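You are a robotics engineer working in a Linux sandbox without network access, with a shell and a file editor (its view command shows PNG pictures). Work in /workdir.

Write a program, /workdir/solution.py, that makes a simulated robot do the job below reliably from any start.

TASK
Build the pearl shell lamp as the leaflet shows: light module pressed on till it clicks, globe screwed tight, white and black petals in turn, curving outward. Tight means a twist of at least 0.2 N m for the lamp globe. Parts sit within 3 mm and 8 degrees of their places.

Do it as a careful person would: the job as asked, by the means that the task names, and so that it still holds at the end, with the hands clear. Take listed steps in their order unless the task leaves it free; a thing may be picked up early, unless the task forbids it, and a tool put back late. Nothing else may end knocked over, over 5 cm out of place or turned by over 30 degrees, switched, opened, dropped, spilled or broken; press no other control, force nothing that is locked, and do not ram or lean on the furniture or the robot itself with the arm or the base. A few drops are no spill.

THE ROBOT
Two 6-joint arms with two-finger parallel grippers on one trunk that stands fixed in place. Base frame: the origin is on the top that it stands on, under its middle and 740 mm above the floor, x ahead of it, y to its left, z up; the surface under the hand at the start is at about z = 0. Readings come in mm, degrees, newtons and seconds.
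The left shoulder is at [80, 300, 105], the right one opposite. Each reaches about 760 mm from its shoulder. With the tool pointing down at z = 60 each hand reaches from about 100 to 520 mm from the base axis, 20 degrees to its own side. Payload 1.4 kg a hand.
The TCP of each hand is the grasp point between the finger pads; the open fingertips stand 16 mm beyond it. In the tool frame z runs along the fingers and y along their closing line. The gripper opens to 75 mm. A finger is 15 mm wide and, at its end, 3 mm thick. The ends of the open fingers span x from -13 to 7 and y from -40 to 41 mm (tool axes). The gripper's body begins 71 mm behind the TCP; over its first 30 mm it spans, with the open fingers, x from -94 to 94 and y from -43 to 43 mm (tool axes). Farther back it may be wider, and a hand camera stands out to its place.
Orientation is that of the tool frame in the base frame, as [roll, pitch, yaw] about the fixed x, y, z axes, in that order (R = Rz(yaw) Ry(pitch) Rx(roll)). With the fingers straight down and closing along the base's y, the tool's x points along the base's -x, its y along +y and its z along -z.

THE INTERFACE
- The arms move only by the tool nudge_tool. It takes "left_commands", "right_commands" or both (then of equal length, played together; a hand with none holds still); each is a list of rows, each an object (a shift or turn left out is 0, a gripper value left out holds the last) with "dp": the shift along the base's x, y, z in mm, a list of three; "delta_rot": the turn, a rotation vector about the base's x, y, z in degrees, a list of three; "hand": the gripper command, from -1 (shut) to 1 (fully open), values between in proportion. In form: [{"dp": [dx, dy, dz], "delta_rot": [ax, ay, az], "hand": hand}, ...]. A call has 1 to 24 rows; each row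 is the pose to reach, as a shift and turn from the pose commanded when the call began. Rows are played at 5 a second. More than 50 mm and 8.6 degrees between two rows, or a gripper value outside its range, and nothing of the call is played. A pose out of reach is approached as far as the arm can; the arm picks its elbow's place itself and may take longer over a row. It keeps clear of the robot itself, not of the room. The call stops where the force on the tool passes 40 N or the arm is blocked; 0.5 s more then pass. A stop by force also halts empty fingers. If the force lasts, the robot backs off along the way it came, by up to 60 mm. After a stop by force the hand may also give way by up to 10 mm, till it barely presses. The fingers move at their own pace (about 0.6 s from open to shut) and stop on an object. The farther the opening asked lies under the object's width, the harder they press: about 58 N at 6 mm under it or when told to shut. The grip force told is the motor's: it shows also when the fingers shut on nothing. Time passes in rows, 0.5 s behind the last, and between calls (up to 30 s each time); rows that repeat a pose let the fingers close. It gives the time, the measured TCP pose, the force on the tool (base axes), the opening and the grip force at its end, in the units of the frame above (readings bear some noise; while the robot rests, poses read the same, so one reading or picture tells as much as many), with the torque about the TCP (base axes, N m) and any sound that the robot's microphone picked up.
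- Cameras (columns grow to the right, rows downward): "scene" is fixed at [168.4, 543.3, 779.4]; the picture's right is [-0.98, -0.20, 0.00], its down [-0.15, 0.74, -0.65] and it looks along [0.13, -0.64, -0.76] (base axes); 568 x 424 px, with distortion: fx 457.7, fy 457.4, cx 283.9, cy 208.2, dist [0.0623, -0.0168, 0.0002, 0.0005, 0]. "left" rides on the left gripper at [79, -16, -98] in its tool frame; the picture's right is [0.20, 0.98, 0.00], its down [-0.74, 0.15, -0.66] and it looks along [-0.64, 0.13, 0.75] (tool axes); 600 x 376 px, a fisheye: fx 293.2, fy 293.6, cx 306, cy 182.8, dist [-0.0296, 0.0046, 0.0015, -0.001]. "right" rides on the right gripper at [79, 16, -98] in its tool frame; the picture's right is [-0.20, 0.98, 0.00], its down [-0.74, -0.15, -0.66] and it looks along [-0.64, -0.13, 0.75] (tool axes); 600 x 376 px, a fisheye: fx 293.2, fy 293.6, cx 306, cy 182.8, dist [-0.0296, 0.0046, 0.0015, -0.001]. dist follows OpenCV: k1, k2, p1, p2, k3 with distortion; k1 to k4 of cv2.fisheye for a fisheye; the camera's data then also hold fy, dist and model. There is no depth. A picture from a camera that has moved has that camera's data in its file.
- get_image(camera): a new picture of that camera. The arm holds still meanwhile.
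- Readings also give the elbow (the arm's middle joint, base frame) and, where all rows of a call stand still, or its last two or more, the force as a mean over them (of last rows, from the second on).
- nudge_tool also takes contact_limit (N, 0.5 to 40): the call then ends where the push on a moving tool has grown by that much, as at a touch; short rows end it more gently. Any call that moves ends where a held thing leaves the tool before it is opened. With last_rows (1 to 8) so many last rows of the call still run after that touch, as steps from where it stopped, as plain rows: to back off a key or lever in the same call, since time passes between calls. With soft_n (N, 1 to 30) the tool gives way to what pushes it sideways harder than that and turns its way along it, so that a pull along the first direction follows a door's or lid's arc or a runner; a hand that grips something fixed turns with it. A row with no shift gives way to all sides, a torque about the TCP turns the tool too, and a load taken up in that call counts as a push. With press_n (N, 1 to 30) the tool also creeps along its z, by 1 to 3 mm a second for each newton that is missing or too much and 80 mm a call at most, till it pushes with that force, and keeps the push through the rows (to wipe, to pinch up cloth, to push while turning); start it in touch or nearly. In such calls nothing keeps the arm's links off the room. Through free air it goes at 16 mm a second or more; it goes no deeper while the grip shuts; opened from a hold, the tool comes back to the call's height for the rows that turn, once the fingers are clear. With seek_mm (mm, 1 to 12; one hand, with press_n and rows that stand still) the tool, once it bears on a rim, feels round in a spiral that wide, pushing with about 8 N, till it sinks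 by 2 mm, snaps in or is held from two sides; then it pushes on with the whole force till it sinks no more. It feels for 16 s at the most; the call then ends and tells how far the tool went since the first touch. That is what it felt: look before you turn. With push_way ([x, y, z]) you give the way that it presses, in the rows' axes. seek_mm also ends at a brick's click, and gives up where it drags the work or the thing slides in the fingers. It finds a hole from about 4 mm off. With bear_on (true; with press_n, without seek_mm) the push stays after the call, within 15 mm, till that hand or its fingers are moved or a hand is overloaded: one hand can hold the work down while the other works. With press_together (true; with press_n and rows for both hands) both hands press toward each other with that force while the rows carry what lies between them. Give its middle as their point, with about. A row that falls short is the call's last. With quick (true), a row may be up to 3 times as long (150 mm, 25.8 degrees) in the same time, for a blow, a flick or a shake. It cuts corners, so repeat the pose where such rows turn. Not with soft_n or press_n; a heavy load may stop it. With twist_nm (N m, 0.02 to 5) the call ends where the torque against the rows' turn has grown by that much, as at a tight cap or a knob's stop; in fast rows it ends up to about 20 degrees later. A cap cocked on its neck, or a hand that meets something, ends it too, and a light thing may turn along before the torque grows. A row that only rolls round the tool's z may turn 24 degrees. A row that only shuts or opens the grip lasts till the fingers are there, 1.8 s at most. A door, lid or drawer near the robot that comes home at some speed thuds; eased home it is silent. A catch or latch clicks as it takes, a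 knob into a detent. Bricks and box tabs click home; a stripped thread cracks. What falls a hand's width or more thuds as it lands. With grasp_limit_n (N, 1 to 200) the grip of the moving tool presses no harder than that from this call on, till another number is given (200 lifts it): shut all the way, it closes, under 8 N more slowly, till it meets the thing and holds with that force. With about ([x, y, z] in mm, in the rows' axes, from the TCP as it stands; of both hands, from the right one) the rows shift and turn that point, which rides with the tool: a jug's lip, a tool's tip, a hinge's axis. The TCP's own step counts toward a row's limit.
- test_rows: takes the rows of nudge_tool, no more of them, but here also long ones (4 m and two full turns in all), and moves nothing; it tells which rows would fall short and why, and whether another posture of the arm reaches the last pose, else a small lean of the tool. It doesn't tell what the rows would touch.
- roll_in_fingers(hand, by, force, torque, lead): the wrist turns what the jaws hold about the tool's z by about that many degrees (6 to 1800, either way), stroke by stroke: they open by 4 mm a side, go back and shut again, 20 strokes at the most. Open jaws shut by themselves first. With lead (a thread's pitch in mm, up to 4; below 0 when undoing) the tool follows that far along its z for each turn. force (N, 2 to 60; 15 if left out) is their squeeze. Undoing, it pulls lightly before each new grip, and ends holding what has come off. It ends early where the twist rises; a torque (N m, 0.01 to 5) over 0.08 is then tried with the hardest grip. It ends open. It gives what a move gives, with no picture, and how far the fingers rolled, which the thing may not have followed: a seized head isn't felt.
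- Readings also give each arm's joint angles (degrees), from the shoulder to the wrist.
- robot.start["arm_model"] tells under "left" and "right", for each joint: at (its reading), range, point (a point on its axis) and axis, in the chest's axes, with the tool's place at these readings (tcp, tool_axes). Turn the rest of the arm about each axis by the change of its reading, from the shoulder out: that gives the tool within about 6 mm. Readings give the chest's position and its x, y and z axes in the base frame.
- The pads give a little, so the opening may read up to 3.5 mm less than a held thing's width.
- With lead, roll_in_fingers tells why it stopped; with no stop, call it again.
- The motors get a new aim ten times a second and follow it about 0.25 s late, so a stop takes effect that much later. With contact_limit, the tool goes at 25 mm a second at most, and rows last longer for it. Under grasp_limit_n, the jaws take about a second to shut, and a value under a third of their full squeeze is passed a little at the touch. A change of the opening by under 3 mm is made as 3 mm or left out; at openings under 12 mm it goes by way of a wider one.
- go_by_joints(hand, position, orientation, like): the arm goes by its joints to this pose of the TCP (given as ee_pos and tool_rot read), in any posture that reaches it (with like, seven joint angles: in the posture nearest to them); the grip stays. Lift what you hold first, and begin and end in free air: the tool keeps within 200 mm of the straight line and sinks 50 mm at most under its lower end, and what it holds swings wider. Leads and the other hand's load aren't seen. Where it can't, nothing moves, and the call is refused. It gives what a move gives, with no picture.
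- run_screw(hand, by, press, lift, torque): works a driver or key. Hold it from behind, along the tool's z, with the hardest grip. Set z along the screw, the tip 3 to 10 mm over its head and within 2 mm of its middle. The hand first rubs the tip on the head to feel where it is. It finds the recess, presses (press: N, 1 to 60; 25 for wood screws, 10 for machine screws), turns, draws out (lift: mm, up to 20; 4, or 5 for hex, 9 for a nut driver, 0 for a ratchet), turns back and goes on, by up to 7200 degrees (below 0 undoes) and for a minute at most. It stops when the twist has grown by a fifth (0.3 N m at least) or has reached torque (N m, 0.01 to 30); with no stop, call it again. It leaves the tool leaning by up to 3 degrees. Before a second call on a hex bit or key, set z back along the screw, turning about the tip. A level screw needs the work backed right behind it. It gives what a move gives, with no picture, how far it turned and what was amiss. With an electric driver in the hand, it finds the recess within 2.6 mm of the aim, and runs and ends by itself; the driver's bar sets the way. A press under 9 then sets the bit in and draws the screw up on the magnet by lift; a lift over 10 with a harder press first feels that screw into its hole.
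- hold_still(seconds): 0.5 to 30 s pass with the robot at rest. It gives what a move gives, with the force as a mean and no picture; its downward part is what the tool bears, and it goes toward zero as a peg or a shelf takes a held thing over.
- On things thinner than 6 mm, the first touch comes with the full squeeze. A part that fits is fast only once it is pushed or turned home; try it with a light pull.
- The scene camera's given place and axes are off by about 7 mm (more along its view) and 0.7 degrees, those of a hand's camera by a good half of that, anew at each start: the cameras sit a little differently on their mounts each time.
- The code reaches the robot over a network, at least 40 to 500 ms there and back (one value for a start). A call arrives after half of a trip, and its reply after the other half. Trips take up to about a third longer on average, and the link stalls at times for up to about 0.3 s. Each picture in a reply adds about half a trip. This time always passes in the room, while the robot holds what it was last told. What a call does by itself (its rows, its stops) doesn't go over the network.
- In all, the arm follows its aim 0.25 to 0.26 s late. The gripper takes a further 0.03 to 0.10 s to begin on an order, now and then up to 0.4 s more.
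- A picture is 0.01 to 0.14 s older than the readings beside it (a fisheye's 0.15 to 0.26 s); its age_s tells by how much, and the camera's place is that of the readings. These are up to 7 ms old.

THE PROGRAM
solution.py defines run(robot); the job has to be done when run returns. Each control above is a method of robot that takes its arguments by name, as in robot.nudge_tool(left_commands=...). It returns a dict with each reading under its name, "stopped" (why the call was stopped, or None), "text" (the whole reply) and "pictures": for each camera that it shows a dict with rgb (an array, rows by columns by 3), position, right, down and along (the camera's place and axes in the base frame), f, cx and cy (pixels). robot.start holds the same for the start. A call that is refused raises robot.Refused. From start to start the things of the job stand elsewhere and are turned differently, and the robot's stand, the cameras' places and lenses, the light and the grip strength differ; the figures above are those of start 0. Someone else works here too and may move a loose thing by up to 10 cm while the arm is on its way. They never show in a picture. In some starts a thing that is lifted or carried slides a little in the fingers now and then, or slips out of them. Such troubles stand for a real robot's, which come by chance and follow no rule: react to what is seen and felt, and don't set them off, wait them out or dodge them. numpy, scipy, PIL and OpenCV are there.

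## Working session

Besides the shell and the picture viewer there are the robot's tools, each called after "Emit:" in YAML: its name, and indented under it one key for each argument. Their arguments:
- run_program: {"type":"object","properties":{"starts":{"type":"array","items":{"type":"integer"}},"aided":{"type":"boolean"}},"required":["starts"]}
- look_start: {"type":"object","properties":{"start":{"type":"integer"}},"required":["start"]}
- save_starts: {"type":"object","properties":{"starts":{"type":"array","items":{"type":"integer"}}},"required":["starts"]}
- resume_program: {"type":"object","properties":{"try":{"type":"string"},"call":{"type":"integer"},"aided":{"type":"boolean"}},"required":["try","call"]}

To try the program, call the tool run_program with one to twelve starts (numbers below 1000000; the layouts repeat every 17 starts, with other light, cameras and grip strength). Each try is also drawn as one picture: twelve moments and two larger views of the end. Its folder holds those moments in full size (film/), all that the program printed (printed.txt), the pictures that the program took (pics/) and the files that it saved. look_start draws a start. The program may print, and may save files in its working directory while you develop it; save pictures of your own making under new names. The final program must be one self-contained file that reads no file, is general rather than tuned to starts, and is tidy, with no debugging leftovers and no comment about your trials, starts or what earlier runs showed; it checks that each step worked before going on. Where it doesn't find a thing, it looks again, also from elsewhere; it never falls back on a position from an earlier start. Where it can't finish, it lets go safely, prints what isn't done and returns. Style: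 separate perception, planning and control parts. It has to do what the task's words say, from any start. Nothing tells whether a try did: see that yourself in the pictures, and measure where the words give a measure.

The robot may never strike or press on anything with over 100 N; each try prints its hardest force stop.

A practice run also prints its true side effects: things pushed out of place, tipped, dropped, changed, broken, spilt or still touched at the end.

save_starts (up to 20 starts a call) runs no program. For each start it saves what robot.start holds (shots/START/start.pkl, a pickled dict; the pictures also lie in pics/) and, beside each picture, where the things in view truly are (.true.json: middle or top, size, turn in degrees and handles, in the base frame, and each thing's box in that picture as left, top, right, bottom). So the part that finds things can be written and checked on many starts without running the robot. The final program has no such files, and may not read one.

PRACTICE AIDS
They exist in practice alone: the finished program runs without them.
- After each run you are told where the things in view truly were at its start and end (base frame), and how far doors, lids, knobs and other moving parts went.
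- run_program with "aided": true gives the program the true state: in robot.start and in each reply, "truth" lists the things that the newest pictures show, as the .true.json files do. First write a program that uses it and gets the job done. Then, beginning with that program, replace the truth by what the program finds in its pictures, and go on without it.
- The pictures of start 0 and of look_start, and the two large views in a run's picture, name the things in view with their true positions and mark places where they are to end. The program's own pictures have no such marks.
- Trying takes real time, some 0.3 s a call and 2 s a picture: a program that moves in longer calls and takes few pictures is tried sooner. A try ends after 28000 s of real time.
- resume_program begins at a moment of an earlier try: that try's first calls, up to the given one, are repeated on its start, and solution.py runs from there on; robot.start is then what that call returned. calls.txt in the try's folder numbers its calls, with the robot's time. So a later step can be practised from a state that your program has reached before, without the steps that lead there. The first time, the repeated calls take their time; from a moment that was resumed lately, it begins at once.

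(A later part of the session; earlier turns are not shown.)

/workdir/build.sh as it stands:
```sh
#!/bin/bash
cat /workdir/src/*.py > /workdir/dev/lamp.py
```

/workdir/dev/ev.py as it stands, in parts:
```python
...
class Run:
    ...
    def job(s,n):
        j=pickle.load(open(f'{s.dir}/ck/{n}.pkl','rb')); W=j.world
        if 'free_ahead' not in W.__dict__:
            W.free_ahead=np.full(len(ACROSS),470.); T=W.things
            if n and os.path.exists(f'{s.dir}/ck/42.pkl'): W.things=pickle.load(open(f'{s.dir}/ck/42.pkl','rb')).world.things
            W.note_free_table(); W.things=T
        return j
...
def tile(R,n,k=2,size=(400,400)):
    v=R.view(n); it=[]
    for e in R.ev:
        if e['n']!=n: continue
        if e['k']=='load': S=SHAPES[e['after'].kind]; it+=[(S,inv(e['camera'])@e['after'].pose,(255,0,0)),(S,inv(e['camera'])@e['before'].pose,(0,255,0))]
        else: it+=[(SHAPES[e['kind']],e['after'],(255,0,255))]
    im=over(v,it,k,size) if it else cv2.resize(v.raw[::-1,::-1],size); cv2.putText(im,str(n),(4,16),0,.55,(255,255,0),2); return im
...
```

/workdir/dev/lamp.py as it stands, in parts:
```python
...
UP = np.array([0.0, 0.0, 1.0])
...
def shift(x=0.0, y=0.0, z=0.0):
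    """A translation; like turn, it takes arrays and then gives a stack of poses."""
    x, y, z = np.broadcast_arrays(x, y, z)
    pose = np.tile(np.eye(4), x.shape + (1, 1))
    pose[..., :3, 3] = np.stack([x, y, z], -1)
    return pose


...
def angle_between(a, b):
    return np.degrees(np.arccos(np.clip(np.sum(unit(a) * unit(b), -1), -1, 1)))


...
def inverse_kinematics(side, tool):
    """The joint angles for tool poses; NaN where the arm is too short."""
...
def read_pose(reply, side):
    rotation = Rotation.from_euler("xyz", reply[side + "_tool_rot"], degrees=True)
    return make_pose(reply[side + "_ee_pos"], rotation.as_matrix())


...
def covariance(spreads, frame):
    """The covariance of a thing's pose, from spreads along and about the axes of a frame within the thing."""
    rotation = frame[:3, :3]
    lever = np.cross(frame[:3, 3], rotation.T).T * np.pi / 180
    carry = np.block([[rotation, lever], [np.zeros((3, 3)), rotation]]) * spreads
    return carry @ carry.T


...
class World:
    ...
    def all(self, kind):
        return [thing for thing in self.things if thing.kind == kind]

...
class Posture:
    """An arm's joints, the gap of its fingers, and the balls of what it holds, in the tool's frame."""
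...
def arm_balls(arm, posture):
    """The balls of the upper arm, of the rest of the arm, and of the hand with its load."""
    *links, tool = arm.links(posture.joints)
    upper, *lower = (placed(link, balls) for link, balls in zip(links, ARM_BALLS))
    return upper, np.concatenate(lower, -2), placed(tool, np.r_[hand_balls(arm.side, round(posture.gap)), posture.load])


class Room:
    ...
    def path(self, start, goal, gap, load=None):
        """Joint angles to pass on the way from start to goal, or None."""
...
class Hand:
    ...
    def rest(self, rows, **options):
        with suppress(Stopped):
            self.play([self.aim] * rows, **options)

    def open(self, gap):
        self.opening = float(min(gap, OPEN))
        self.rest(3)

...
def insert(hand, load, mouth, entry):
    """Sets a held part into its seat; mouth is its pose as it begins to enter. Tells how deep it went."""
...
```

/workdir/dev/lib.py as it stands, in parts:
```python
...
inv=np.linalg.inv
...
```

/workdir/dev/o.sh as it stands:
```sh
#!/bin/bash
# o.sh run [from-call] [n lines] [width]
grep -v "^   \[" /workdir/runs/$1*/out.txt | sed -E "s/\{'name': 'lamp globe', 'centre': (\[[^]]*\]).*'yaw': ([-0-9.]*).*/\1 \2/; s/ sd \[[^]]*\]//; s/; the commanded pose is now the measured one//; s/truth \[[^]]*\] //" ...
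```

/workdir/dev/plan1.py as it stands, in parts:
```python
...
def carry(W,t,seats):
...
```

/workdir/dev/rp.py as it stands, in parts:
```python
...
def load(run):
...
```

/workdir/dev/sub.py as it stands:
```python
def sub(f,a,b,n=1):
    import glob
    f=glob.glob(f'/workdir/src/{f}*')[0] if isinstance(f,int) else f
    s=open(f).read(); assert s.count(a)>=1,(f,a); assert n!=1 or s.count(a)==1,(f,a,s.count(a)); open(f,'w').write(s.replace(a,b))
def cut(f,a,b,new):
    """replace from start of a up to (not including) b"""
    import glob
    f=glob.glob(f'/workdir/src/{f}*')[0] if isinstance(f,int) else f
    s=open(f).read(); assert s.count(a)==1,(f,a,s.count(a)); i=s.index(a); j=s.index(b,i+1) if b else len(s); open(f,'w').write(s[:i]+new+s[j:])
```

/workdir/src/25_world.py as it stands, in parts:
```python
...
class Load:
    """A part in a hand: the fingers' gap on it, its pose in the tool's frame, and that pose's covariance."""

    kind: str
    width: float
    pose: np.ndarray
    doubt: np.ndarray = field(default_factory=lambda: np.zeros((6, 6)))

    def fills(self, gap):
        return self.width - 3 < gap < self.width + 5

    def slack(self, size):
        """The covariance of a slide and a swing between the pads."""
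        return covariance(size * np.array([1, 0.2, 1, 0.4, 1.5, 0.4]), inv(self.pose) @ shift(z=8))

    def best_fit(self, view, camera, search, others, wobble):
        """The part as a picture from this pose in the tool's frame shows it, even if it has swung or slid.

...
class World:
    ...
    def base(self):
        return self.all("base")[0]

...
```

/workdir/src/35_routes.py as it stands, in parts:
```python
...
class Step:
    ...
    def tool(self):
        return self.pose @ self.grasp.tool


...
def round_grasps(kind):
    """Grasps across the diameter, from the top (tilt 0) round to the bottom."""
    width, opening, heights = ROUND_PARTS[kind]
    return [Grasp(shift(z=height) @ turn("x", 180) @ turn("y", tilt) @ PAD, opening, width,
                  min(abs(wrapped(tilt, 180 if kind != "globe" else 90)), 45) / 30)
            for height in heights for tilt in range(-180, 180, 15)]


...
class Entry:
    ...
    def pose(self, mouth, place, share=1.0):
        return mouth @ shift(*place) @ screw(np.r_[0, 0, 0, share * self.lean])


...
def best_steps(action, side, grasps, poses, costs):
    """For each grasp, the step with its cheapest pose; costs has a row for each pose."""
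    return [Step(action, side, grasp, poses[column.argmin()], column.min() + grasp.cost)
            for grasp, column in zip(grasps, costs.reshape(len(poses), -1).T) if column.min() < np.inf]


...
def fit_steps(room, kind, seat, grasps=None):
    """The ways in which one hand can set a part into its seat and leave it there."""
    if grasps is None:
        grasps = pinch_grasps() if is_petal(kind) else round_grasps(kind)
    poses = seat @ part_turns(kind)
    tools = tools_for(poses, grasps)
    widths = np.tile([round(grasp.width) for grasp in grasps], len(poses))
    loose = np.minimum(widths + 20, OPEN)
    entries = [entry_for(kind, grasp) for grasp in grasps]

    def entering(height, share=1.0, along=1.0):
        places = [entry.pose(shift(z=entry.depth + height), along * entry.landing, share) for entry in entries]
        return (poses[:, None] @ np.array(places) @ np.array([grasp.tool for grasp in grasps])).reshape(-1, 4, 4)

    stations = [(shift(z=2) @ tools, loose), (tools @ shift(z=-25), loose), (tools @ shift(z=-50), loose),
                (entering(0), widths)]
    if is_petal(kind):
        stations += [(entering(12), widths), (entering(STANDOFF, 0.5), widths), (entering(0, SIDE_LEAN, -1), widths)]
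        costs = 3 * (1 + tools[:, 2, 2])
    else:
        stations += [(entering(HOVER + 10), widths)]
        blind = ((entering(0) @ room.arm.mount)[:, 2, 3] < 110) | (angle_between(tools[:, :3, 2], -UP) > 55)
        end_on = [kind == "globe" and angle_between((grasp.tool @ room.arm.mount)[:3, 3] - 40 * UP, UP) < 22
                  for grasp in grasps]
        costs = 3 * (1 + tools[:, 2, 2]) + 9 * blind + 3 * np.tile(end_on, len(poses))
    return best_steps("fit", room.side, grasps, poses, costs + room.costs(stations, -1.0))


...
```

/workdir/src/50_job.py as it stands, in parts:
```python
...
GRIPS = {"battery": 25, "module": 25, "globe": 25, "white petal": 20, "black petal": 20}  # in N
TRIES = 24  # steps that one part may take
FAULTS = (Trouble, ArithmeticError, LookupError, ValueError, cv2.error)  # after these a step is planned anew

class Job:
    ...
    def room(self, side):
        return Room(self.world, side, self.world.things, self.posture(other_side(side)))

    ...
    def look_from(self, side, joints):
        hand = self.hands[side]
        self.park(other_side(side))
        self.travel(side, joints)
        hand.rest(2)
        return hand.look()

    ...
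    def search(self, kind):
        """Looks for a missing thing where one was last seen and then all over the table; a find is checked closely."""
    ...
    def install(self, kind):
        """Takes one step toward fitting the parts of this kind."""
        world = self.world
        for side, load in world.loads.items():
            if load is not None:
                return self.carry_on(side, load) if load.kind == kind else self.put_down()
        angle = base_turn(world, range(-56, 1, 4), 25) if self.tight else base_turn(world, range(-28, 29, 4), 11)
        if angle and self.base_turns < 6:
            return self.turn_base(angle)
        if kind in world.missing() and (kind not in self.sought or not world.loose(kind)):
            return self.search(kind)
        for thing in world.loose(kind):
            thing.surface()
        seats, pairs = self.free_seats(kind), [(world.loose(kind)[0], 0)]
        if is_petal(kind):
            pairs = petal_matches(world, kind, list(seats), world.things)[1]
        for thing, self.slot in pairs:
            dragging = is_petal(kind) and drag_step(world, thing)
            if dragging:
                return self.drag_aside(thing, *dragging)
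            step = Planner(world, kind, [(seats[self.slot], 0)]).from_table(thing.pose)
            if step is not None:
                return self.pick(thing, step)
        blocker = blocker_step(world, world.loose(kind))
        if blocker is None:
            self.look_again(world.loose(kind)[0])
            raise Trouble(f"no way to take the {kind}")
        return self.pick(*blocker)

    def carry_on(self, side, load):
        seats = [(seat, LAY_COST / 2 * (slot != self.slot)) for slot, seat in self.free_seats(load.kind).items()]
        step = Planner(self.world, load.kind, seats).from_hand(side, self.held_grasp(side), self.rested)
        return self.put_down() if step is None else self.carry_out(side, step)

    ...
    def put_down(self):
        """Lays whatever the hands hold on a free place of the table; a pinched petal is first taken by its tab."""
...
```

Emit:
run_program:
  starts: [309,326,302,310,313,315,316]
  aided: true

```text
start 309: the program ran to its end; ended at 188 s after 107 calls; force stops 0; side effects: none; picture: runs/060_start309/film.png
truly, at the start (base frame, mm): lamp base middle [376.0, -18.0, 31.0], turned 4.0 degrees; lamp battery middle [275.0, 309.0, 20.0], turned -56.0 degrees; white shell petal middle [173.0, 113.0, 10.0], turned 23.0 degrees; white shell petal middle [325.0, 158.0, 10.0], turned 136.0 degrees; white shell petal middle [448.0, 161.0, 10.0], turned -171.0 degrees; black shell petal middle [547.0, -194.0, 10.0], turned -87.0 degrees; black shell petal middle [208.0, -101.0, 10.0], turned -85.0 degrees; black shell petal middle [93.0, -99.0, 10.0], turned 96.0 degrees; light module middle [565.0, -113.0, 12.0], turned -103.0 degrees; lamp globe middle [241.0, -251.0, 29.0], turned -159.0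 degrees; leaflet middle [634.0, 198.0, 133.0], turned -83.0 degrees; polished half shell middle [670.0, -350.0, 6.0], turned -90.0 degrees; polished half shell middle [610.0, -500.0, 6.0], turned -20.0 degrees
truly, at the end (base frame, mm): lamp base middle [376.0, -18.0, 31.0], turned 4.0 degrees; lamp battery middle [376.0, -18.0, 60.0], turned -70.0 degrees; white shell petal middle [173.0, 113.0, 10.0], turned 23.0 degrees; white shell petal middle [325.0, 158.0, 10.0], turned 136.0 degrees; white shell petal middle [448.0, 161.0, 10.0], turned -171.0 degrees; black shell petal middle [547.0, -194.0, 10.0], turned -87.0 degrees; black shell petal middle [208.0, -101.0, 10.0], turned -85.0 degrees; black shell petal middle [93.0, -99.0, 10.0], turned 96.0 degrees; light module middle [376.0, -18.0, 74.0], turned -56.0 degrees; lamp globe middle [241.0, -251.0, 29.0], turned -159.0 degrees; leaflet middle [634.0, 198.0, 133.0], turned -83.0 degrees
0 troubles; [107 188s] stopped by harness | [107 188s] END cpu 27

start 326: the program ran to its end; ended at 537 s after 333 calls; force stops 0; side effects: lamp led is still touched; picture: runs/060_start326/film.png
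truly, at the start (base frame, mm): lamp base middle [376.0, -18.0, 31.0], turned 4.0 degrees; lamp battery middle [275.0, 309.0, 20.0], turned -56.0 degrees; white shell petal middle [173.0, 113.0, 10.0], turned 23.0 degrees; white shell petal middle [325.0, 158.0, 10.0], turned 136.0 degrees; white shell petal middle [448.0, 161.0, 10.0], turned -171.0 degrees; black shell petal middle [547.0, -194.0, 10.0], turned -87.0 degrees; black shell petal middle [208.0, -101.0, 10.0], turned -85.0 degrees; black shell petal middle [93.0, -99.0, 10.0], turned 96.0 degrees; light module middle [565.0, -113.0, 12.0], turned -103.0 degrees; lamp globe middle [241.0, -251.0, 29.0], turned -159.0 degrees; leaflet middle [634.0, 198.0, 133.0], turned -83.0 degrees; polished half shell middle [670.0, -350.0, 6.0], turned -90.0 degrees; polished half shell middle [610.0, -500.0, 6.0], turned -20.0 degrees
truly, at the end (base frame, mm): lamp base middle [376.0, -18.0, 31.0], turned 4.0 degrees; lamp battery middle [376.0, -18.0, 60.0], turned -56.0 degrees; white shell petal middle [173.0, 113.0, 10.0], turned 23.0 degrees; white shell petal middle [325.0, 158.0, 10.0], turned 136.0 degrees; white shell petal middle [448.0, 161.0, 10.0], turned -171.0 degrees; black shell petal middle [547.0, -194.0, 10.0], turned -87.0 degrees; black shell petal middle [208.0, -101.0, 10.0], turned -85.0 degrees; black shell petal middle [93.0, -99.0, 10.0], turned 96.0 degrees; light module middle [374.0, -14.0, 101.0], turned 5.0 degrees; lamp globe middle [241.0, -251.0, 29.0], turned -159.0 degrees; leaflet middle [634.0, 198.0, 133.0], turned -83.0 degrees
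15 troubles; [333 537s] stopped by harness | [333 537s] END cpu 34

start 302: the program ran to its end; ended at 147 s after 72 calls; force stops 0; side effects: none; picture: runs/060_start302/film.png
truly, at the start (base frame, mm): lamp base middle [305.0, 54.0, 31.0], turned 174.0 degrees; lamp battery middle [284.0, 215.0, 20.0], turned 153.0 degrees; white shell petal middle [224.0, 383.0, 10.0], turned -22.0 degrees; white shell petal middle [424.0, 452.0, 10.0], turned -48.0 degrees; white shell petal middle [402.0, 309.0, 10.0], turned 171.0 degrees; black shell petal middle [461.0, -212.0, 10.0], turned 29.0 degrees; black shell petal middle [319.0, -314.0, 10.0], turned -163.0 degrees; black shell petal middle [317.0, -126.0, 10.0], turned -12.0 degrees; light module middle [199.0, -139.0, 12.0], turned 4.0 degrees; lamp globe middle [127.0, 92.0, 29.0], turned 127.0 degrees; leaflet middle [632.0, 174.0, 133.0], turned -86.0 degrees; polished half shell middle [670.0, -350.0, 6.0], turned -90.0 degrees; polished half shell middle [610.0, -500.0, 6.0], turned -20.0 degrees
truly, at the end (base frame, mm): lamp base middle [305.0, 54.0, 31.0], turned 174.0 degrees; lamp battery middle [284.0, 215.0, 20.0], turned 153.0 degrees; white shell petal middle [224.0, 383.0, 10.0], turned -22.0 degrees; white shell petal middle [424.0, 452.0, 10.0], turned -48.0 degrees; white shell petal middle [172.0, -43.0, 10.0], turned -85.0 degrees; black shell petal middle [461.0, -212.0, 10.0], turned 29.0 degrees; black shell petal middle [319.0, -314.0, 10.0], turned -163.0 degrees; black shell petal middle [317.0, -126.0, 10.0], turned -12.0 degrees; light module middle [199.0, -139.0, 12.0], turned 4.0 degrees; lamp globe middle [127.0, 92.0, 29.0], turned 127.0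 degrees
0 troubles; [72 147s] stopped by harness | [72 147s] END cpu 32

start 310: the program ran to its end; ended at 59 s after 42 calls; force stops 0; side effects: none; picture: runs/060_start310/film.png
truly, at the start (base frame, mm): lamp base middle [219.0, 35.0, 31.0], turned -147.0 degrees; lamp battery middle [149.0, -132.0, 20.0], turned -44.0 degrees; white shell petal middle [410.0, 43.0, 10.0], turned -35.0 degrees; white shell petal middle [449.0, 167.0, 10.0], turned 162.0 degrees; white shell petal middle [246.0, 231.0, 10.0], turned -136.0 degrees; black shell petal middle [169.0, -312.0, 10.0], turned 80.0 degrees; black shell petal middle [501.0, -415.0, 10.0], turned 6.0 degrees; black shell petal middle [414.0, -318.0, 16.0], turned -97.0 degrees; light module middle [427.0, -249.0, 12.0], turned -85.0 degrees; lamp globe middle [416.0, -69.0, 29.0], turned 8.0 degrees; leaflet middle [616.0, -19.0, 133.0], turned -89.0 degrees; polished half shell middle [670.0, -500.0, 6.0], turned -90.0 degrees; polished half shell middle [610.0, -650.0, 6.0], turned -20.0 degrees
truly, at the end (base frame, mm): lamp base middle [219.0, 35.0, 31.0], turned -147.0 degrees; lamp battery middle [149.0, -132.0, 20.0], turned -44.0 degrees; white shell petal middle [410.0, 43.0, 10.0], turned -35.0 degrees; white shell petal middle [449.0, 167.0, 10.0], turned 162.0 degrees; white shell petal middle [246.0, 231.0, 10.0], turned -136.0 degrees; black shell petal middle [169.0, -312.0, 10.0], turned 80.0 degrees; black shell petal middle [501.0, -415.0, 10.0], turned 6.0 degrees; black shell petal middle [414.0, -318.0, 16.0], turned -97.0 degrees; light module middle [427.0, -249.0, 12.0], turned -85.0 degrees; lamp globe middle [416.0, -69.0, 29.0], turned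 8.0 degrees
0 troubles; [42 59s] stopped by harness | [42 59s] END cpu 25

start 313: the program ran to its end; ended at 143 s after 71 calls; force stops 0; side effects: none; picture: runs/060_start313/film.png
truly, at the start (base frame, mm): lamp base middle [160.0, 23.0, 31.0], turned -81.0 degrees; lamp battery middle [504.0, -32.0, 20.0], turned 177.0 degrees; white shell petal middle [466.0, 162.0, 10.0], turned 104.0 degrees; white shell petal middle [462.0, 302.0, 10.0], turned 4.0 degrees; white shell petal middle [337.0, -2.0, 10.0], turned 28.0 degrees; black shell petal middle [322.0, -127.0, 10.0], turned -170.0 degrees; black shell petal middle [433.0, -186.0, 10.0], turned -121.0 degrees; black shell petal middle [515.0, -443.0, 10.0], turned 92.0 degrees; light module middle [321.0, 120.0, 12.0], turned -67.0 degrees; lamp globe middle [479.0, 51.0, 29.0], turned 112.0 degrees; leaflet middle [658.0, 116.0, 133.0], turned -86.0 degrees; polished half shell middle [670.0, -400.0, 6.0], turned -90.0 degrees; polished half shell middle [610.0, -550.0, 6.0], turned -20.0 degrees
truly, at the end (base frame, mm): lamp base middle [160.0, 23.0, 31.0], turned -81.0 degrees; lamp battery middle [504.0, -32.0, 20.0], turned 177.0 degrees; white shell petal middle [466.0, 162.0, 10.0], turned 104.0 degrees; white shell petal middle [462.0, 302.0, 10.0], turned 4.0 degrees; white shell petal middle [337.0, -2.0, 10.0], turned 28.0 degrees; black shell petal middle [273.0, -118.0, 10.0], turned -127.0 degrees; black shell petal middle [433.0, -186.0, 10.0], turned -121.0 degrees; black shell petal middle [515.0, -443.0, 10.0], turned 92.0 degrees; light module middle [321.0, 120.0, 12.0], turned -67.0 degrees; lamp globe middle [479.0, 51.0, 29.0], turned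 112.0 degrees; leaflet middle [658.0, 116.0, 133.0], turned -86.0 degrees
0 troubles; [71 143s] stopped by harness | [71 143s] END cpu 34

start 315: the program ran to its end; ended at 134 s after 72 calls; force stops 0; side effects: none; picture: runs/060_start315/film.png
truly, at the start (base frame, mm): lamp base middle [379.0, 136.0, 31.0], turned 166.0 degrees; lamp battery middle [180.0, -17.0, 20.0], turned -173.0 degrees; white shell petal middle [297.0, 377.0, 10.0], turned -23.0 degrees; white shell petal middle [405.0, 559.0, 10.0], turned 109.0 degrees; white shell petal middle [164.0, 97.0, 10.0], turned 79.0 degrees; black shell petal middle [298.0, -55.0, 2.0], turned 157.0 degrees; black shell petal middle [366.0, -303.0, 10.0], turned -91.0 degrees; black shell petal middle [473.0, -88.0, 10.0], turned -4.0 degrees; light module middle [466.0, 316.0, 12.0], turned -121.0 degrees; lamp globe middle [238.0, -136.0, 29.0], turned 158.0 degrees; leaflet middle [636.0, 368.0, 133.0], turned -83.0 degrees; polished half shell middle [610.0, -400.0, 6.0], turned -20.0 degrees; polished half shell middle [670.0, -250.0, 6.0], turned -90.0 degrees
truly, at the end (base frame, mm): lamp base middle [379.0, 136.0, 31.0], turned 166.0 degrees; lamp battery middle [180.0, -17.0, 20.0], turned -173.0 degrees; white shell petal middle [297.0, 377.0, 10.0], turned -23.0 degrees; white shell petal middle [157.0, -111.0, 10.0], turned -10.0 degrees; white shell petal middle [164.0, 97.0, 10.0], turned 79.0 degrees; black shell petal middle [298.0, -55.0, 2.0], turned 157.0 degrees; black shell petal middle [366.0, -303.0, 10.0], turned -91.0 degrees; black shell petal middle [473.0, -88.0, 10.0], turned -4.0 degrees; light module middle [466.0, 316.0, 12.0],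 turned -121.0 degrees; lamp globe middle [238.0, -136.0, 29.0], turned 158.0 degrees
0 troubles; [72 134s] stopped by harness | [72 134s] END cpu 32

start 316: the program ran to its end; ended at 127 s after 61 calls; force stops 0; side effects: none; picture: runs/060_start316/film.png
truly, at the start (base frame, mm): lamp base middle [328.0, -203.0, 31.0], turned -44.0 degrees; lamp battery middle [257.0, 53.0, 20.0], turned -17.0 degrees; white shell petal middle [159.0, -10.0, 10.0], turned 96.0 degrees; white shell petal middle [466.0, 45.0, 10.0], turned -125.0 degrees; white shell petal middle [126.0, -189.0, 10.0], turned 172.0 degrees; black shell petal middle [247.0, -626.0, 10.0], turned -33.0 degrees; black shell petal middle [485.0, -548.0, 10.0], turned 172.0 degrees; black shell petal middle [285.0, -497.0, 10.0], turned 157.0 degrees; light module middle [425.0, -379.0, 12.0], turned -98.0 degrees; lamp globe middle [124.0, -497.0, 29.0], turned -174.0 degrees; leaflet middle [632.0, -185.0, 133.0], turned -90.0 degrees
truly, at the end (base frame, mm): lamp base middle [328.0, -203.0, 31.0], turned -44.0 degrees; white shell petal middle [159.0, -10.0, 10.0], turned 96.0 degrees; white shell petal middle [466.0, 45.0, 10.0], turned -125.0 degrees; white shell petal middle [137.0, -170.0, 10.0], turned 171.0 degrees; black shell petal middle [247.0, -626.0, 10.0], turned -33.0 degrees; black shell petal middle [485.0, -548.0, 10.0], turned 172.0 degrees; black shell petal middle [285.0, -497.0, 10.0], turned 157.0 degrees; light module middle [425.0, -379.0, 12.0], turned -98.0 degrees; lamp globe middle [124.0, -497.0, 29.0], turned -174.0 degrees
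0 troubles; [61 127s] stopped by harness | [61 127s] END cpu 31
```

```bash
cd /workdir; for s in 302 313 315 316; do dev/o.sh 060_start$s 42 14 170; done; echo; dev/o.sh 060_start326 72 40 330
```

```text
[42 62s] survey: base [305.7 51.5] missing []
[42 62s] DRAG white petal left [399.5 308.1 11. ] up by [ 26.8 -22.5] down 0. tilt 108 err [-2.6 -1.1 0.6] dtilt 0.2
[50 106s]   tip went [ 25.4 -21.9 -0. ]
[52 108s]   now [419.9 293.3 10.3] tilt 108 err [-0.2 0.1 -0.1] dtilt 1.8
[52 108s] PICK white petal left cost 1.8 w 15.0 open 34.0 gc 0.2 at [419.9 293.3 10.3] down 4.9
[58 121s]   take tilt 108 err [-0.3 -0.7 -2.8] dtilt 1.0
[61 129s]   gap 15.3 slip [-0.3 0. 0.1 -0. 0.3 0. ]
[63 131s]   load own True 1 seen 0.55 q 0.92 step [-0.1 -0.4 0.4 -2.1 0.2 -0.1] tilt 108 err [ 0.2 -0.7 -2.3] dtilt -1.2
[63 131s] LAY left cost 1.5 [221.2 -39. 14. ]
[68 139s]   load own True 1 seen 0.56 q 0.98 step [ 0.2 0.3 -0.1 0.9 -0.3 0.1] tilt 111 err [ 1.7 -1.9 0.6] dtilt -1.1
[72 147s] stopped by harness
[72 147s] END cpu 32
[42 59s] survey: base [162.9 23.2] missing []
[42 59s] DRAG black petal right [ 325. -125.7 10.9] up by [-32.9 -12. ] down 0. tilt 108 err [3. 1.1 0.5] dtilt 0.9
[51 108s]   tip went [-20.2 -4.6 0. ]
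[53 110s]   now [ 303. -131.8 10.3] tilt 108 err [-1. 0.1 -0. ] dtilt 1.4
[53 110s] PICK black petal right cost 1.9 w 15.0 open 34.0 gc 0.2 at [ 303. -131.8 10.3] down 4.4
[59 123s]   take tilt 108 err [ 0.3 -1.5 -1.2] dtilt 1.2
[62 129s]   gap 15.5 slip [-0.2 -0. -0.7 -0. -0. -0. ]
[64 132s]   load own True 1 seen 0.59 q 0.98 step [ 0.1 0.3 0.9 -1.6 -0.3 0.3] tilt 108 err [-0.1 -0.1 -0.5] dtilt -0.4
[64 132s] LAY right cost 1.6 [ 312.7 -147.9 14. ]
[67 135s]   load own True 1 seen 0.59 q 0.91 step [-0. 0.1 0. 0.3 0. -0.1] tilt 110 err [ 0.7 -0.6 -1.1] dtilt -0.8
[71 143s] stopped by harness
[71 143s] END cpu 34
[42 57s] survey: base [381.9 135.9] missing []
[42 57s] DRAG white petal left [414. 559.4 10.9] up by [-26.8 22.5] down 10. tilt 108 err [8.8 0.4 0.5] dtilt -0.3
[50 101s]   tip went [-20.6 18.4 0. ]
[52 103s]   now [389.3 578.3 9.8] tilt 108 err [ 3.1 2.2 -0.6] dtilt 1.7
[52 103s] PICK white petal left cost 2.9 w 15.0 open 34.0 gc 1.1 at [389.3 578.3 9.8] down 10.4
[58 110s]   take tilt 108 err [ 1.6 1. -0.1] dtilt 1.5
[61 116s]   gap 15.2 slip [ 0.4 -0. 1.1 -0. -0.2 0. ]
[63 118s]   load own True 8 seen 0.18 q 0.72 step [ 0. 2.3 1.3 0. 0.5 -0. ] tilt 108 err [ 0.8 2.5 -0. ] dtilt 1.5
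[63 118s] LAY left cost 1.7 [163.9 -59.4 14. ]
[68 127s]   load own True 8 seen 0.18 q 0.72 step [-0. -0.1 0.4 -0.1 0. -0. ] tilt 108 err [-0.9 2.3 3.5] dtilt 1.1
[72 134s] stopped by harness
[72 134s] END cpu 32
[42 63s] survey: base [ 329.3 -203.9] missing []
[42 63s] DRAG white petal right [ 126. -188.5 11.8] up by [17.5 30.3] down 0. tilt 108 err [-0. 0.4 1.4] dtilt 1.4
[50 106s]   tip went [12.8 23. -0. ]
[52 108s]   now [ 137. -170. 13.9] tilt 108 err [-0.1 -0.2 3.5] dtilt 0.4
[52 108s] PICK white petal left cost 2.7 w 15.0 open 34.0 gc 0.5 at [ 137. -170. 13.9] down 48.4
[60 125s]   take tilt 108 err [-0.8 -3.2 6. ] dtilt 3.9
[61 127s] TR the left arm stopped: out of reach, approached as far as the arm can: row 6 (row 6: the arm would meet the robot's body
[61 127s] stopped by harness
[61 127s] END cpu 31

[78 134s]   take tilt 0 err [-1.1 -0.5 -2.6] dtilt 0.5
[81 140s]   gap 36.0 slip [-0.4 0. -1.7 -0. -0.1 0. ]
[83 142s]   load own False 8 seen 0.59 q 0.20 step [-0. -0. -0. -0. 0. 0.] tilt 0 err [-0.4 -1.3 -2.1] dtilt 0.4
[83 142s] FIT right cost 1.5 [373.3 -18.9 62. ] down 29.9
[87 148s]   load own False 8 seen 0.66 q 0.29 step [-0. -0. -0. -0. 0. 0.] tilt 9 err [ 0.6 -1.3 -0.6] dtilt 0.7
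[87 148s]   lamp True slots 3 seen 0.56 m 0.89 tilt 0 err [ 1.3 2.4 -0.7] dtilt 0.5
[99 168s]   insert 2. [3.4 0.3 7.3] [ 2.8 -0.3 1.7] [ 3.2 -0.6 1.6] [ 2.1 -0.8 1.6] [ 2. -1.1 1.3] [ 0.9 -0.4 1. ] [ 0.6 -0.5 0.8] [ 0.1 -0.7 0.7] [-0.9 -1.1 0.6] [-11.5 2.4 3.2] [-9.4 1.8 -1. ] [-10.3 1.6 -2. ] [2.3, 0.4, 7.7]
Trying again: the module has not gone in well.
[101 171s] FIT right cost 1.5 [377.2 -15.3 62. ] down 29.9
[105 176s]   load own False 8 seen 0.62 q 0.30 step [-0. -0. -0. -0. 0. 0.] tilt 2 err [ 0.8 0.2 -0.1] dtilt 7.6
[105 176s]   lamp True slots 4 seen 0.57 m 0.85 tilt 0 err [ 3.1 1.3 -0.3] dtilt 0.2
[115 193s]   insert 4.4 [2.3 0. 7.8] [ 2.7 -1.3 0.8] [ 2.1 -1.2 -0.2] [-0.3 -1.4 -0.4] [-3.9 -1.8 -1. ] [-5.8 -1.7 -1.2] [-7.9 -1.7 -1.3] [-12.2 -1.6 -2.2] [-12.6 -0.8 -3.4] [-14.2 -0.8 -4.4] [-5.0, -3.9, 7.4]
Trying again: the module has not gone in well.
[117 196s] FIT right cost 1.7 [379.2 -16.6 62. ] down 29.9
[121 200s]   load own False 8 seen 0.91 q 0.14 step [-0. -0. -0. -0. 0. 0.] tilt 7 err [ 1.2 0.6 -1.2] dtilt 3.0
[121 200s]   lamp True slots 3 seen 0.55 m 0.88 tilt 0 err [ 2.3 0.4 -0.5] dtilt 0.4
[130 216s]   insert 4.1 [2.9 0.5 6.6] [1.3 1.6 1. ] [0.9 1.9 0.8] [0.2 2. 0.7] [-3.6 1.9 0.3] [-7.5 3.5 -0.9] [-8.8 3.2 -2.5] [-10.1 1.7 -3.8] [-10.4 1.8 -4.1] [-5.6, -4.1, 4.2]
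Trying again: the module has not gone in well.
[132 219s] FIT right cost 1.7 [378.3 -17.8 62. ] down 29.9
[137 226s]   load own False 8 seen 1.00 q 0.43 step [-0. -0. -0. -0. 0. 0.] tilt 8 err [ 3.6 -1.3 -1.6] dtilt 1.7
[137 226s]   lamp True slots 3 seen 0.55 m 0.88 tilt 0 err [ 2.3 0.6 -0.4] dtilt 1.0
[149 246s]   insert 4.2 [3.3 0.3 4.7] [3.5 0.2 7.4] [ 2.1 -0.8 1. ] [ 1.8 -1. 1.2] [ 1. -1.8 1.2] [-0.3 -2.4 0.9] [-2.6 -3.6 0.6] [-6.3 -4.9 0.4] [-9.3 -6. -0.9] [-11. -4.1 -2.9] [-11.4 -2.3 -4. ] [-11.7 -2.3 -4.2] [-3.6, -3.0, 7.5]
Trying again: the module has not gone in well.
[151 249s] FIT right cost 1.8 [377.9 -17. 62. ] down 29.9
[155 255s]   load own False 8 seen 1.00 q 0.17 step [-0. -0. -0. -0. 0. 0.] tilt 7 err [ 3. -1.5 -1.2] dtilt 2.4
[155 255s]   lamp True slots 3 seen 0.57 m 0.88 tilt 0 err [ 4.2 0. -0.3] dtilt 0.4
[164 271s]   insert 10.7 [2.9 0.1 8.1] [ 1.6 -0.4 0.9] [ 0.3 -0.4 1.1] [-1.8 -0.8 0.3] [-3.4 -0.1 -2.3] [-1.8 -0.5 -6.1] [-2.2 -0.3 -9.1] [ -1.9 -0.1 -10. ] [ -1.5 -0.7 -10.7] [-2.4, -1.1, 13.2]
Trying again: the module has not gone in well.
[166 274s] FIT right cost 2.2 [380.2 -17.8 62. ] down 29.9
[171 280s]   load own False 8 seen 0.59 q 0.20 step [-0. -0. -0. -0. 0. 0.] tilt 5 err [ 3.5 -0.8 -2.1] dtilt 4.4
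[171 280s]   lamp True slots 4 seen 0.56 m 0.90 tilt 0 err [ 2.8 1.4 -0.9] dtilt 0.8
[181 297s]   insert 3.6 [ 2.4 -0.1 7.7] [ 1.7 -0.1 0.8] [ 0.9 -0.2 0.3] [-0.7 -1.7 0.1] [-1. -1.9 0.2] [-4.1 -1.7 -0.6] [-5.2 -2.2 -0.7] [-7.1 -2.5 -1.1] [-9.4 -1.7 -2.8] [-10. -2. -3.6] [-1.0, -2.4, 8.5]
Trying again: the module has not gone in well.
[183 300s] FIT right cost 2.2 [378.6 -16.2 62. ] down 29.9
[187 306s]   load own False 8 seen 0.56 q 0.20 step [-0. -0. -0. -0. 0. 0.] tilt 5 err [ 2.6 -0.5 -1. ] dtilt 4.7
[187 306s]   lamp True slots 3 seen 0.56 m 0.88 tilt 0 err [4.1 0.6 0.8] dtilt 0.2
[199 326s]   insert 12.6 [ 2.9 -0.5 7.5] [ 3.4 -0.5 0.5] [ 2.6 -0. -0.6] [ 1.9 0.8 -1.2] [-1. 0.2 -1.3] [-2.5 0.9 -2.8] [-4.3 1.3 -2.9] [-3.9 1.9 -5.3] [-2.2 1.6 -9.6] [ -1.8 1.3 -11. ] [ -1.6 1. -12. ] [ -1.1 1. -12.6] [-2.5, -0.7, 14.7]
Trying again: the module has not gone in well.
[201 329s] FIT right cost 2.2 [380.1 -17.3 62. ] down 29.9
[205 334s]   load own False 8 seen 0.62 q 0.25 step [-0. -0. -0. -0. 0. 0.] tilt 5 err [ 0.7 1.2 -1.1] dtilt 4.8
```

```bash
cd /workdir; dev/o.sh 060_start326 60 12 200; dev/o.sh 060_start309 72 20 300; dev/py ev.py 2 060_start326:83,87,105,137 060_start309:83,87
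```

```text
[67 114s]   insert 22.1 [ 2.5 -0.4 5.4] [ 3.7 -0.5 -1. ] [ 3.9 -0.4 -1.9] [ 3.9 -0.2 -2.5] [ 3.4 -1. -2.5] [-3.2 -1.7 -3.3] [-3. -1.5 -4.3] [-2.2 -0.4 -9.7] [ -2.2 -0.3 -15.5] [ -2.2 -0.1 -20.8] [ -2.
[71 119s]   lamp True slots 3 seen 0.61 m 0.91 tilt 0 err [-2.8 -1.7 0.8] dtilt 0.3
[71 119s]   fitted battery [ 0.8 -0.4 -0.3 0.6 -1.4 0. ] seen 0.66 m 0.89 tilt 0 err [-2.7 -0.9 -0. ] dtilt 0.0
[71 119s] PICK module right cost 4.7 w 35.5 open 54 gc 1.0 at [ 564.1 -111.9 12. ] down 30.
[78 134s]   take tilt 0 err [-1.1 -0.5 -2.6] dtilt 0.5
[81 140s]   gap 36.0 slip [-0.4 0. -1.7 -0. -0.1 0. ]
[83 142s]   load own False 8 seen 0.59 q 0.20 step [-0. -0. -0. -0. 0. 0.] tilt 0 err [-0.4 -1.3 -2.1] dtilt 0.4
[83 142s] FIT right cost 1.5 [373.3 -18.9 62. ] down 29.9
[87 148s]   load own False 8 seen 0.66 q 0.29 step [-0. -0. -0. -0. 0. 0.] tilt 9 err [ 0.6 -1.3 -0.6] dtilt 0.7
[87 148s]   lamp True slots 3 seen 0.56 m 0.89 tilt 0 err [ 1.3 2.4 -0.7] dtilt 0.5
[99 168s]   insert 2. [3.4 0.3 7.3] [ 2.8 -0.3 1.7] [ 3.2 -0.6 1.6] [ 2.1 -0.8 1.6] [ 2. -1.1 1.3] [ 0.9 -0.4 1. ] [ 0.6 -0.5 0.8] [ 0.1 -0.7 0.7] [-0.9 -1.1 0.6] [-11.5 2.4 3.2] [-9.4 1.8 -1. ] [-10.
Trying again: the module has not gone in well.
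[76 138s]   take tilt 0 err [ 2.9 -1.1 -2.6] dtilt 0.4
[79 146s]   gap 35.9 slip [ 0.8 0. 0.2 0. 0.2 -0. ]
[81 148s]   load own True 8 seen 0.59 q 0.60 step [ 0.7 0. -2.1 0.1 0.8 0. ] tilt 1 err [ 3.1 -1.7 -1.3] dtilt -0.4
[81 148s] FIT right cost 1.2 [374.6 -18.6 62. ] down 29.4
[85 153s]   load own False 8 seen 0.56 q 0.20 step [0. 0. 0. 0. 0. 0.] tilt 9 err [ 4.7 -0.9 0.8] dtilt 0.7
[85 153s]   lamp True slots 3 seen 0.52 m 0.89 tilt 0 err [4.4 0.7 0.2] dtilt 0.8
[93 167s]   insert 17. [3.2 0. 7.2] [ 2.5 -1.2 -0.8] [ 1. -1.7 -2.3] [ 0.9 -2. -5.7] [ 1.3 -2.3 -10.8] [ 0.9 -1.5 -15.8] [ 0.7 -0.8 -16.5] [ 0.5 -1.2 -17. ] [-4.0, -4.3, 9.9]
[97 173s]   lamp True slots 3 seen 0.54 m 0.88 tilt 0 err [ 4.1 -0.2 1. ] dtilt 0.8
[97 173s]   fitted module [ 1.4 0. 2.7 0.8 -0.3 0. ] seen 1.00 m 0.83 tilt 0 err [ 4.3 1.1 -1. ] dtilt 0.0
[97 173s] PRESS
[100 176s]   lamp True slots 3 seen 0.57 m 0.83 tilt 0 err [ 3.2 -1.2 -0.1] dtilt 0.5
[107 188s]   clicked True
[107 188s] stopped by harness
[107 188s] END cpu 27Traceback (most recent call last):
  File "/workdir/dev/ev.py", line 37, in <module>
    run,ns=a.split(':'); R=Run(run); ims+=[tile(R,int(n),k,(400,400) if k>1.1 else (int(600*k),int(376*k))) for n in ns.split(',')]
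                                           ~~~~^^^^^^^^^^^^^^^^^^^^^^^^^^^^^^^^^^^^^^^^^^^^^^^^^^^^^^^^^^^^
  File "/workdir/dev/ev.py", line 28, in tile
    v=R.view(n); it=[]
  File "/workdir/dev/ev.py", line 8, in view
    a,k,r=s.log[n]; h=k['camera']; p={**r['pic'],'rgb':cv2.imread(f'{s.dir}/v/{n}.png')[...,::-1].copy()}
                      ~^^^^^^^^^^
KeyError: 'camera'
```

```bash
cd /workdir; dev/py ev.py 2 060_start326:83,87,105,137 060_start309:81,85
```

```text
(no output)
```

View /workdir/view/a.png

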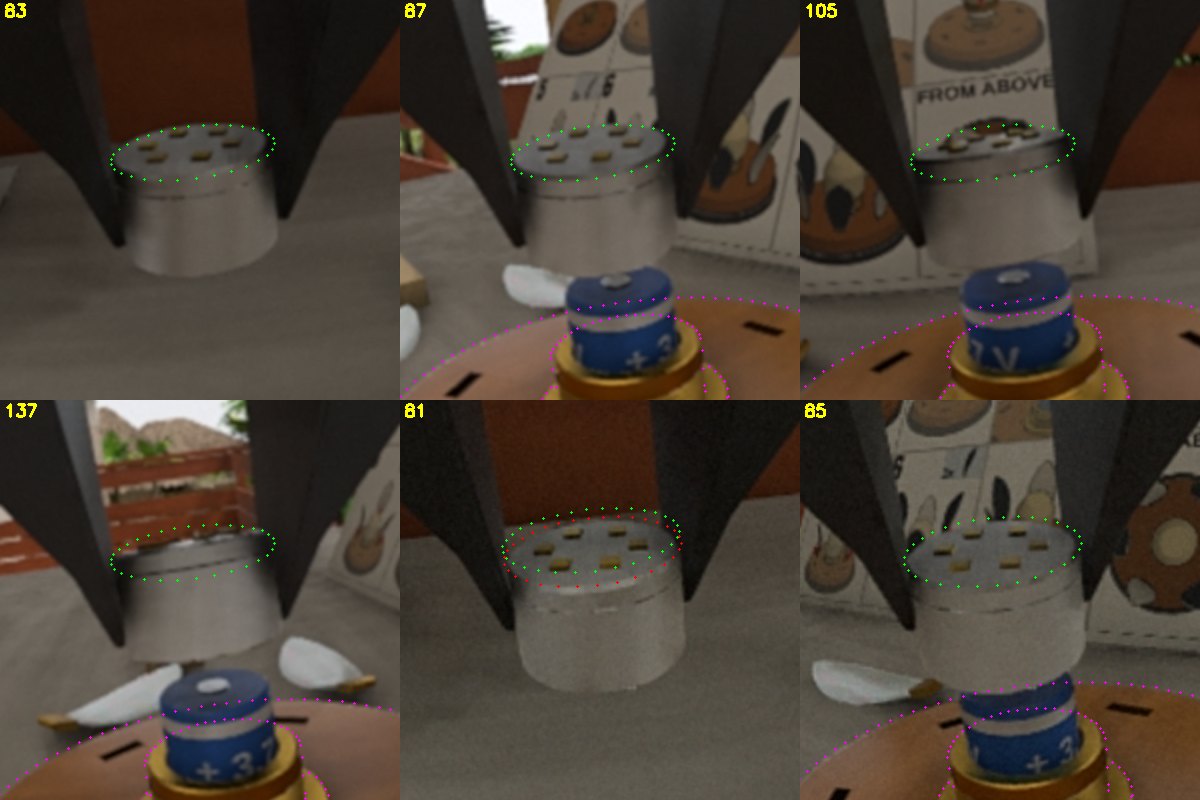

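```bash
cd /workdir; cat > dev/ins.py <<'EOF'
import glob,re,sys
rows=[]
for f in sorted(sum((glob.glob(f'/workdir/runs/{p}*/out.txt') for p in sys.argv[1:]),[])):
    kind=None; out={}
    for l in open(f):
        m=re.search(r'PICK (\w+)',l)
        if m: kind=m.group(1)
        m=re.search(r' FIT (.)\w+ cost (\S+) \[.* (\d+)\.?\d* *\] down (\d+)',l)
        if m: k={40:'bat',62:'mod',58:'glo'}.get(int(m.group(3)),m.group(3)); cur=f'dn{m.group(4)}'; q=''
        m=re.search(r'load own (\w)\w+ \d+ seen \S+ q (\S+)',l)
        if m: q=m.group(1)+m.group(2)[1:]
        m=re.search(r'insert (\S+)',l)
        if m: out.setdefault(k,[]).append(f'{cur} {q} {float(m.group(1)):.0f}/{l.count("[")-2}')
    if out: print(f[14:26],'L%d'%(int(f[23:26])%17),' | '.join(k+': '+', '.join(v[:4]) for k,v in out.items()))
EOF
python3 dev/ins.py 052 055 056
```

```text
052_start155 L2 bat: dn0 T.00 23/11 | mod: dn0 T.00 16/12 | glo: dn15 T.65 30/8
052_start159 L6 39: dn31 T.95 22/10 | mod: dn15 T.00 17/10 | glo: dn31 T.74 25/12
052_start161 L8 bat: dn14 T.65 23/9 | mod: dn0 T.00 16/13 | glo: dn13 T.70 30/13
052_start165 L12 bat: dn13 T.81 22/9 | mod: dn15 T.00 18/12 | glo: dn29 T.70 9/10, dn31 T.75 29/10
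052_start166 L13 bat: dn1 T.99 23/8
052_start167 L14 bat: dn15 T.00 24/12
052_start168 L15 bat: dn15 T.84 22/10 | mod: dn15 T.60 17/11 | glo: dn12 T.71 8/8, dn15 T.62 7/9, dn15 T.55 30/9
052_start169 L16 bat: dn0 T.92 23/10 | mod: dn0 T.00 17/13 | glo: dn14 T.71 24/13
055_start204 L0 bat: dn46 T.91 22/10
055_start206 L2 bat: dn0 T.98 22/9 | mod: dn0 T.00 16/13 | glo: dn14 T.66 28/11
055_start211 L7 bat: dn16 T.99 23/9 | mod: dn0 T.00 17/12 | glo: dn12 T.71 20/15
055_start212 L8 bat: dn14 T.72 23/11 | mod: dn0 T.00 17/14 | glo: dn10 T.52 28/12
055_start214 L10 bat: dn0 T.97 23/10 | mod: dn0 T.00 17/13 | glo: dn44 T.72 25/12
055_start215 L11 bat: dn1 T.89 23/7 | mod: dn0 T.00 17/12 | glo: dn15 T.74 30/10
055_start218 L14 39: dn15 T.00 22/8 | mod: dn0 T.00 18/10 | glo: dn14 T.60 28/13
055_start220 L16 bat: dn46 T.92 22/8 | mod: dn0 T.00 17/13 | glo: dn13 T.73 29/16
056_start222 L1 39: dn30 T.98 22/13 | mod: dn14 T.00 17/9 | glo: dn45 T.73 28/12
056_start224 L3 bat: dn31 T.98 22/12 | mod: dn30 F.13 17/9 | glo: dn15 T.71 29/12
056_start225 L4 bat: dn15 T.00 23/8 | mod: dn9 T.00 17/13 | glo: dn10 T.67 27/13
056_start226 L5 39: dn30 T.00 22/15 | mod: dn14 T.60 18/8 | glo: dn14 T.72 26/15
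056_start227 L6 39: dn30 T.96 23/12 | mod: dn14 T.00 18/11 | glo: dn30 T.75 23/11
056_start230 L9 bat: dn31 T.00 21/20 | mod: dn14 F.21 18/9 | glo: dn44 T.67 25/11
056_start232 L11 bat: dn1 T.90 5/16, dn2 T.79 4/13, dn2 T.83 5/14, dn7 T.83 24/9 | mod: dn0 T.00 17/13 | glo: dn15 T.73 26/11
056_start233 L12 bat: dn13 T.83 22/11 | mod: dn15 T.60 18/9 | glo: dn33 T.66 9/9, dn33 T.73 28/16
056_start234 L13 bat: dn0 T.00 23/10 | mod: dn15 T.60 17/9 | glo: dn14 T.68 26/9
056_start236 L15 bat: dn16 T.71 22/10 | mod: dn1 T.00 17/14 | glo: dn15 T.65 26/11
```

```bash
cd /workdir; cat > dev/t8.py <<'EOF'
from ev import *
R=Run('060_start316'); j=R.job(42) if os.path.exists(R.dir+'/ck/42.pkl') else None
a,k,r=R.log[61]; print(r['text'][:700]); arm=R.arms['left']; q=inverse_kinematics(1,read_pose(r,'left')); print(q)
up,low,hand=arm_balls(arm,Posture(q,34))
for nm,b in(('up',up),('low',low),('hand',hand)):
    g=cdist(b[:,:3],BODY_BALLS[:,:3])-b[:,3:]-BODY_BALLS[:,3]; i,m=np.unravel_index(g.argmin(),g.shape); print(nm,g.min(),i,b[i],BODY_BALLS[m])
print(k['left_commands'][5], arm.tool(q))
EOF
dev/py t8.py
```

```text
time_s: 127.0
left_ee_pos: [128.1, -210.2, 30.5]
left_tool_rot: [178.0, 52.7, 76.7]
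left_ft_force: [-0.3, 6.1, 0.6]
left_moment: [0.07, 0.02, 0.0]
left_finger_gap: 33.9
left_finger_force: 0.0
left_joint angles: [77.9, 27.1, 0.0, 106.9, -4.4, 72.0, -15.8]
left_elbow: [89.0, 163.2, 339.9]
left hand out of reach, approached as far as the arm can: row 6 (row 6: the arm would meet the robot's body; short by 3.0 mm and 0.0 degrees)
right_ee_pos: [220.0, -455.9, 278.6]
right_tool_rot: [179.3, 43.4, 134.4]
right_ft_force: [-0.6, -0.3, -1.9]
right_moment: [-0.03, -0.08, 0.07]
right_finger_gap: 0.0
right_finger_force: 41.5
right_joint angles: [-44.4, -30.1, 0.0, 97.4, 69.4, 90.1, 0.9]
right_elbow: [-2
[ 77.95  27.07 106.85  -4.37  72.01 -15.83]
up -26.946624755631362 0 [ 74.3  255.6  158.93  38.  ] [ 68. 300. 100.  63.]
low 41.698748594785144 2 [118.98  38.15 299.4   38.  ] [ -4.   0. 315.  50.]
hand 3.334486714860425 21 [ 107.51 -215.42   35.23    1.83] [  57. -232.   35.   48.]
{'dp': [-4.241106655573077, -22.866228522642018, -18.649157545599166], 'delta_rot': [-0.4420852348765854, -1.1457461530180326, -1.4001401672794238], 'hand': -0.09333333333333338} [[   0.11    0.98   -0.14  128.91]
 [   0.61   -0.18   -0.77 -205.57]
 [  -0.78   -0.01   -0.62   26.13]
 [   0.      0.      0.      1.  ]]
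```

```bash
cd /workdir; cat > /tmp/e3.py <<'EOF'
import sys; sys.path.insert(0,'/workdir/dev')
from sub import *
cut(35,'''        end_on = [kind''','''    return best_steps("fit"''','''        views = np.array([angle_between((grasp.tool @ room.arm.mount)[:3, 3] - 2 * SHAPES[kind].middle * UP, UP)
                          for grasp in grasps] * len(poses))
        unclear = {"globe": 3 * (views < 28), "module": 9 * (views > 68)}.get(kind, 0)
        costs = 3 * (1 + tools[:, 2, 2]) + 9 * blind + unclear
''')
EOF
cat > dev/t8.py <<'EOF'
from ev import *
R=Run('060_start326'); m=R.arms['right'].mount
for k in('module','globe'):
  for g in round_grasps(k):
    t=angle_between(g.tool[:3,2],-UP)*np.sign(g.tool[0,2])
    if abs(t)<=61: print(k,'%.0f h %.0f'%(t,(g.tool@inv(PAD))[2,3]),'%.0f'%angle_between((g.tool@m)[:3,3]-2*SHAPES[k].middle*UP,UP),'%.0f'%angle_between((g.tool@m)[:3,3]-40*UP,UP),end=' | ')
  print()
EOF
dev/py t8.py
```

```text
module -60 h 15 101 108 | module -45 h 15 86 93 | module -30 h 15 71 78 | module -15 h 15 56 62 | module 0 h 15 40 45 | module 15 h 15 25 28 | module 30 h 15 10 11 | module 45 h 15 10 11 | module 60 h 15 25 28 | module -60 h 7 105 111 | module -45 h 7 90 97 | module -30 h 7 75 82 | module -15 h 7 59 66 | module 0 h 7 43 48 | module 15 h 7 26 30 | module 30 h 7 11 12 | module 45 h 7 11 12 | module 60 h 7 26 30 | 
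globe -60 h 47 110 95 | globe -45 h 47 96 80 | globe -30 h 47 81 65 | globe -15 h 47 65 50 | globe 0 h 47 48 36 | globe 15 h 47 30 22 | globe 30 h 47 12 9 | globe 45 h 47 12 9 | globe 60 h 47 30 22 | globe -60 h 31 116 101 | globe -45 h 31 102 86 | globe -30 h 31 88 71 | globe -15 h 31 72 56 | globe 0 h 31 54 40 | globe 15 h 31 35 25 | globe 30 h 31 14 10 | globe 45 h 31 14 10 | globe 60 h 31 34 25 | 
```

```bash
cd /workdir; cat > /tmp/e3.py <<'EOF'
import sys; sys.path.insert(0,'/workdir/dev')
from sub import *
cut(35,'''        end_on = [kind''','''    return best_steps("fit"''','''        views = np.array([angle_between((grasp.tool @ room.arm.mount)[:3, 3] - 40 * UP, UP) for grasp in grasps])
        unclear = 3 * (kind == "globe") * (views < 22) + 9 * (kind == "module") * (views > 71)
        costs = 3 * (1 + tools[:, 2, 2]) + 9 * blind + np.tile(unclear, len(poses))
''')
sub(25,'''    """A part in a hand: the fingers' gap on it, its pose in the tool's frame, and that pose's covariance."""
''','''    """A part in a hand: the fingers' gap on it, its pose in the tool's frame, and that pose's covariance."""
''')
sub(25,'''    doubt: np.ndarray = field(default_factory=lambda: np.zeros((6, 6)))

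    def fills''','''    doubt: np.ndarray = field(default_factory=lambda: np.zeros((6, 6)))
    troubles: int = 0  # how many steps have failed with this hold

    def fills''')
sub(50,'''TRIES = 24  # steps that one part may take
''','''PATIENCE = {"battery": 1, "module": 1, "globe": 2, "white petal": 4, "black petal": 4}  # failures before a new hold
TRIES = 30  # steps that one part may take
''')
sub(50,'''                return self.carry_on(side, load) if load.kind == kind else self.put_down()''','''                useful = load.kind == kind and load.troubles < PATIENCE[kind]
                return self.carry_on(side, load) if useful else self.put_down()''')
sub(50,'''                hand.rest(2)
                if not load.fills''','''                load.troubles += 1
                hand.rest(2)
                if not load.fills''')
EOF
python3 /tmp/e3.py; ./build.sh; cat > dev/t8.py <<'EOF'
from ev import *
from plan1 import carry
R=Run('060_start326'); W=R.job(71).world
carry(W,W.all('module')[0],[(W.base.pose@shift(z=62),0)])
EOF
dev/py t8.py; sed -n '/def put_down/,/def recover/p' src/50_job.py
```

```text
   modul ['pick r 5.5', 'fit r 2.6'] 0.9s
    def put_down(self):
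        """Lays whatever the hands hold on a free place of the table; a pinched petal is first taken by its tab."""
        for side in [*SIDES, *SIDES]:
            load = self.world.loads[side]
            if load is not None:
                planner, grasp = Planner(self.world, load.kind, []), self.held_grasp(side)
                steps = planner.passes_back(side, grasp) if load.width < 10 else (
                    lay_places(planner.rooms[side], load.kind, grasp))
                self.carry_out(side, next(iter(steps), None))

    def recover(self, fault):
```

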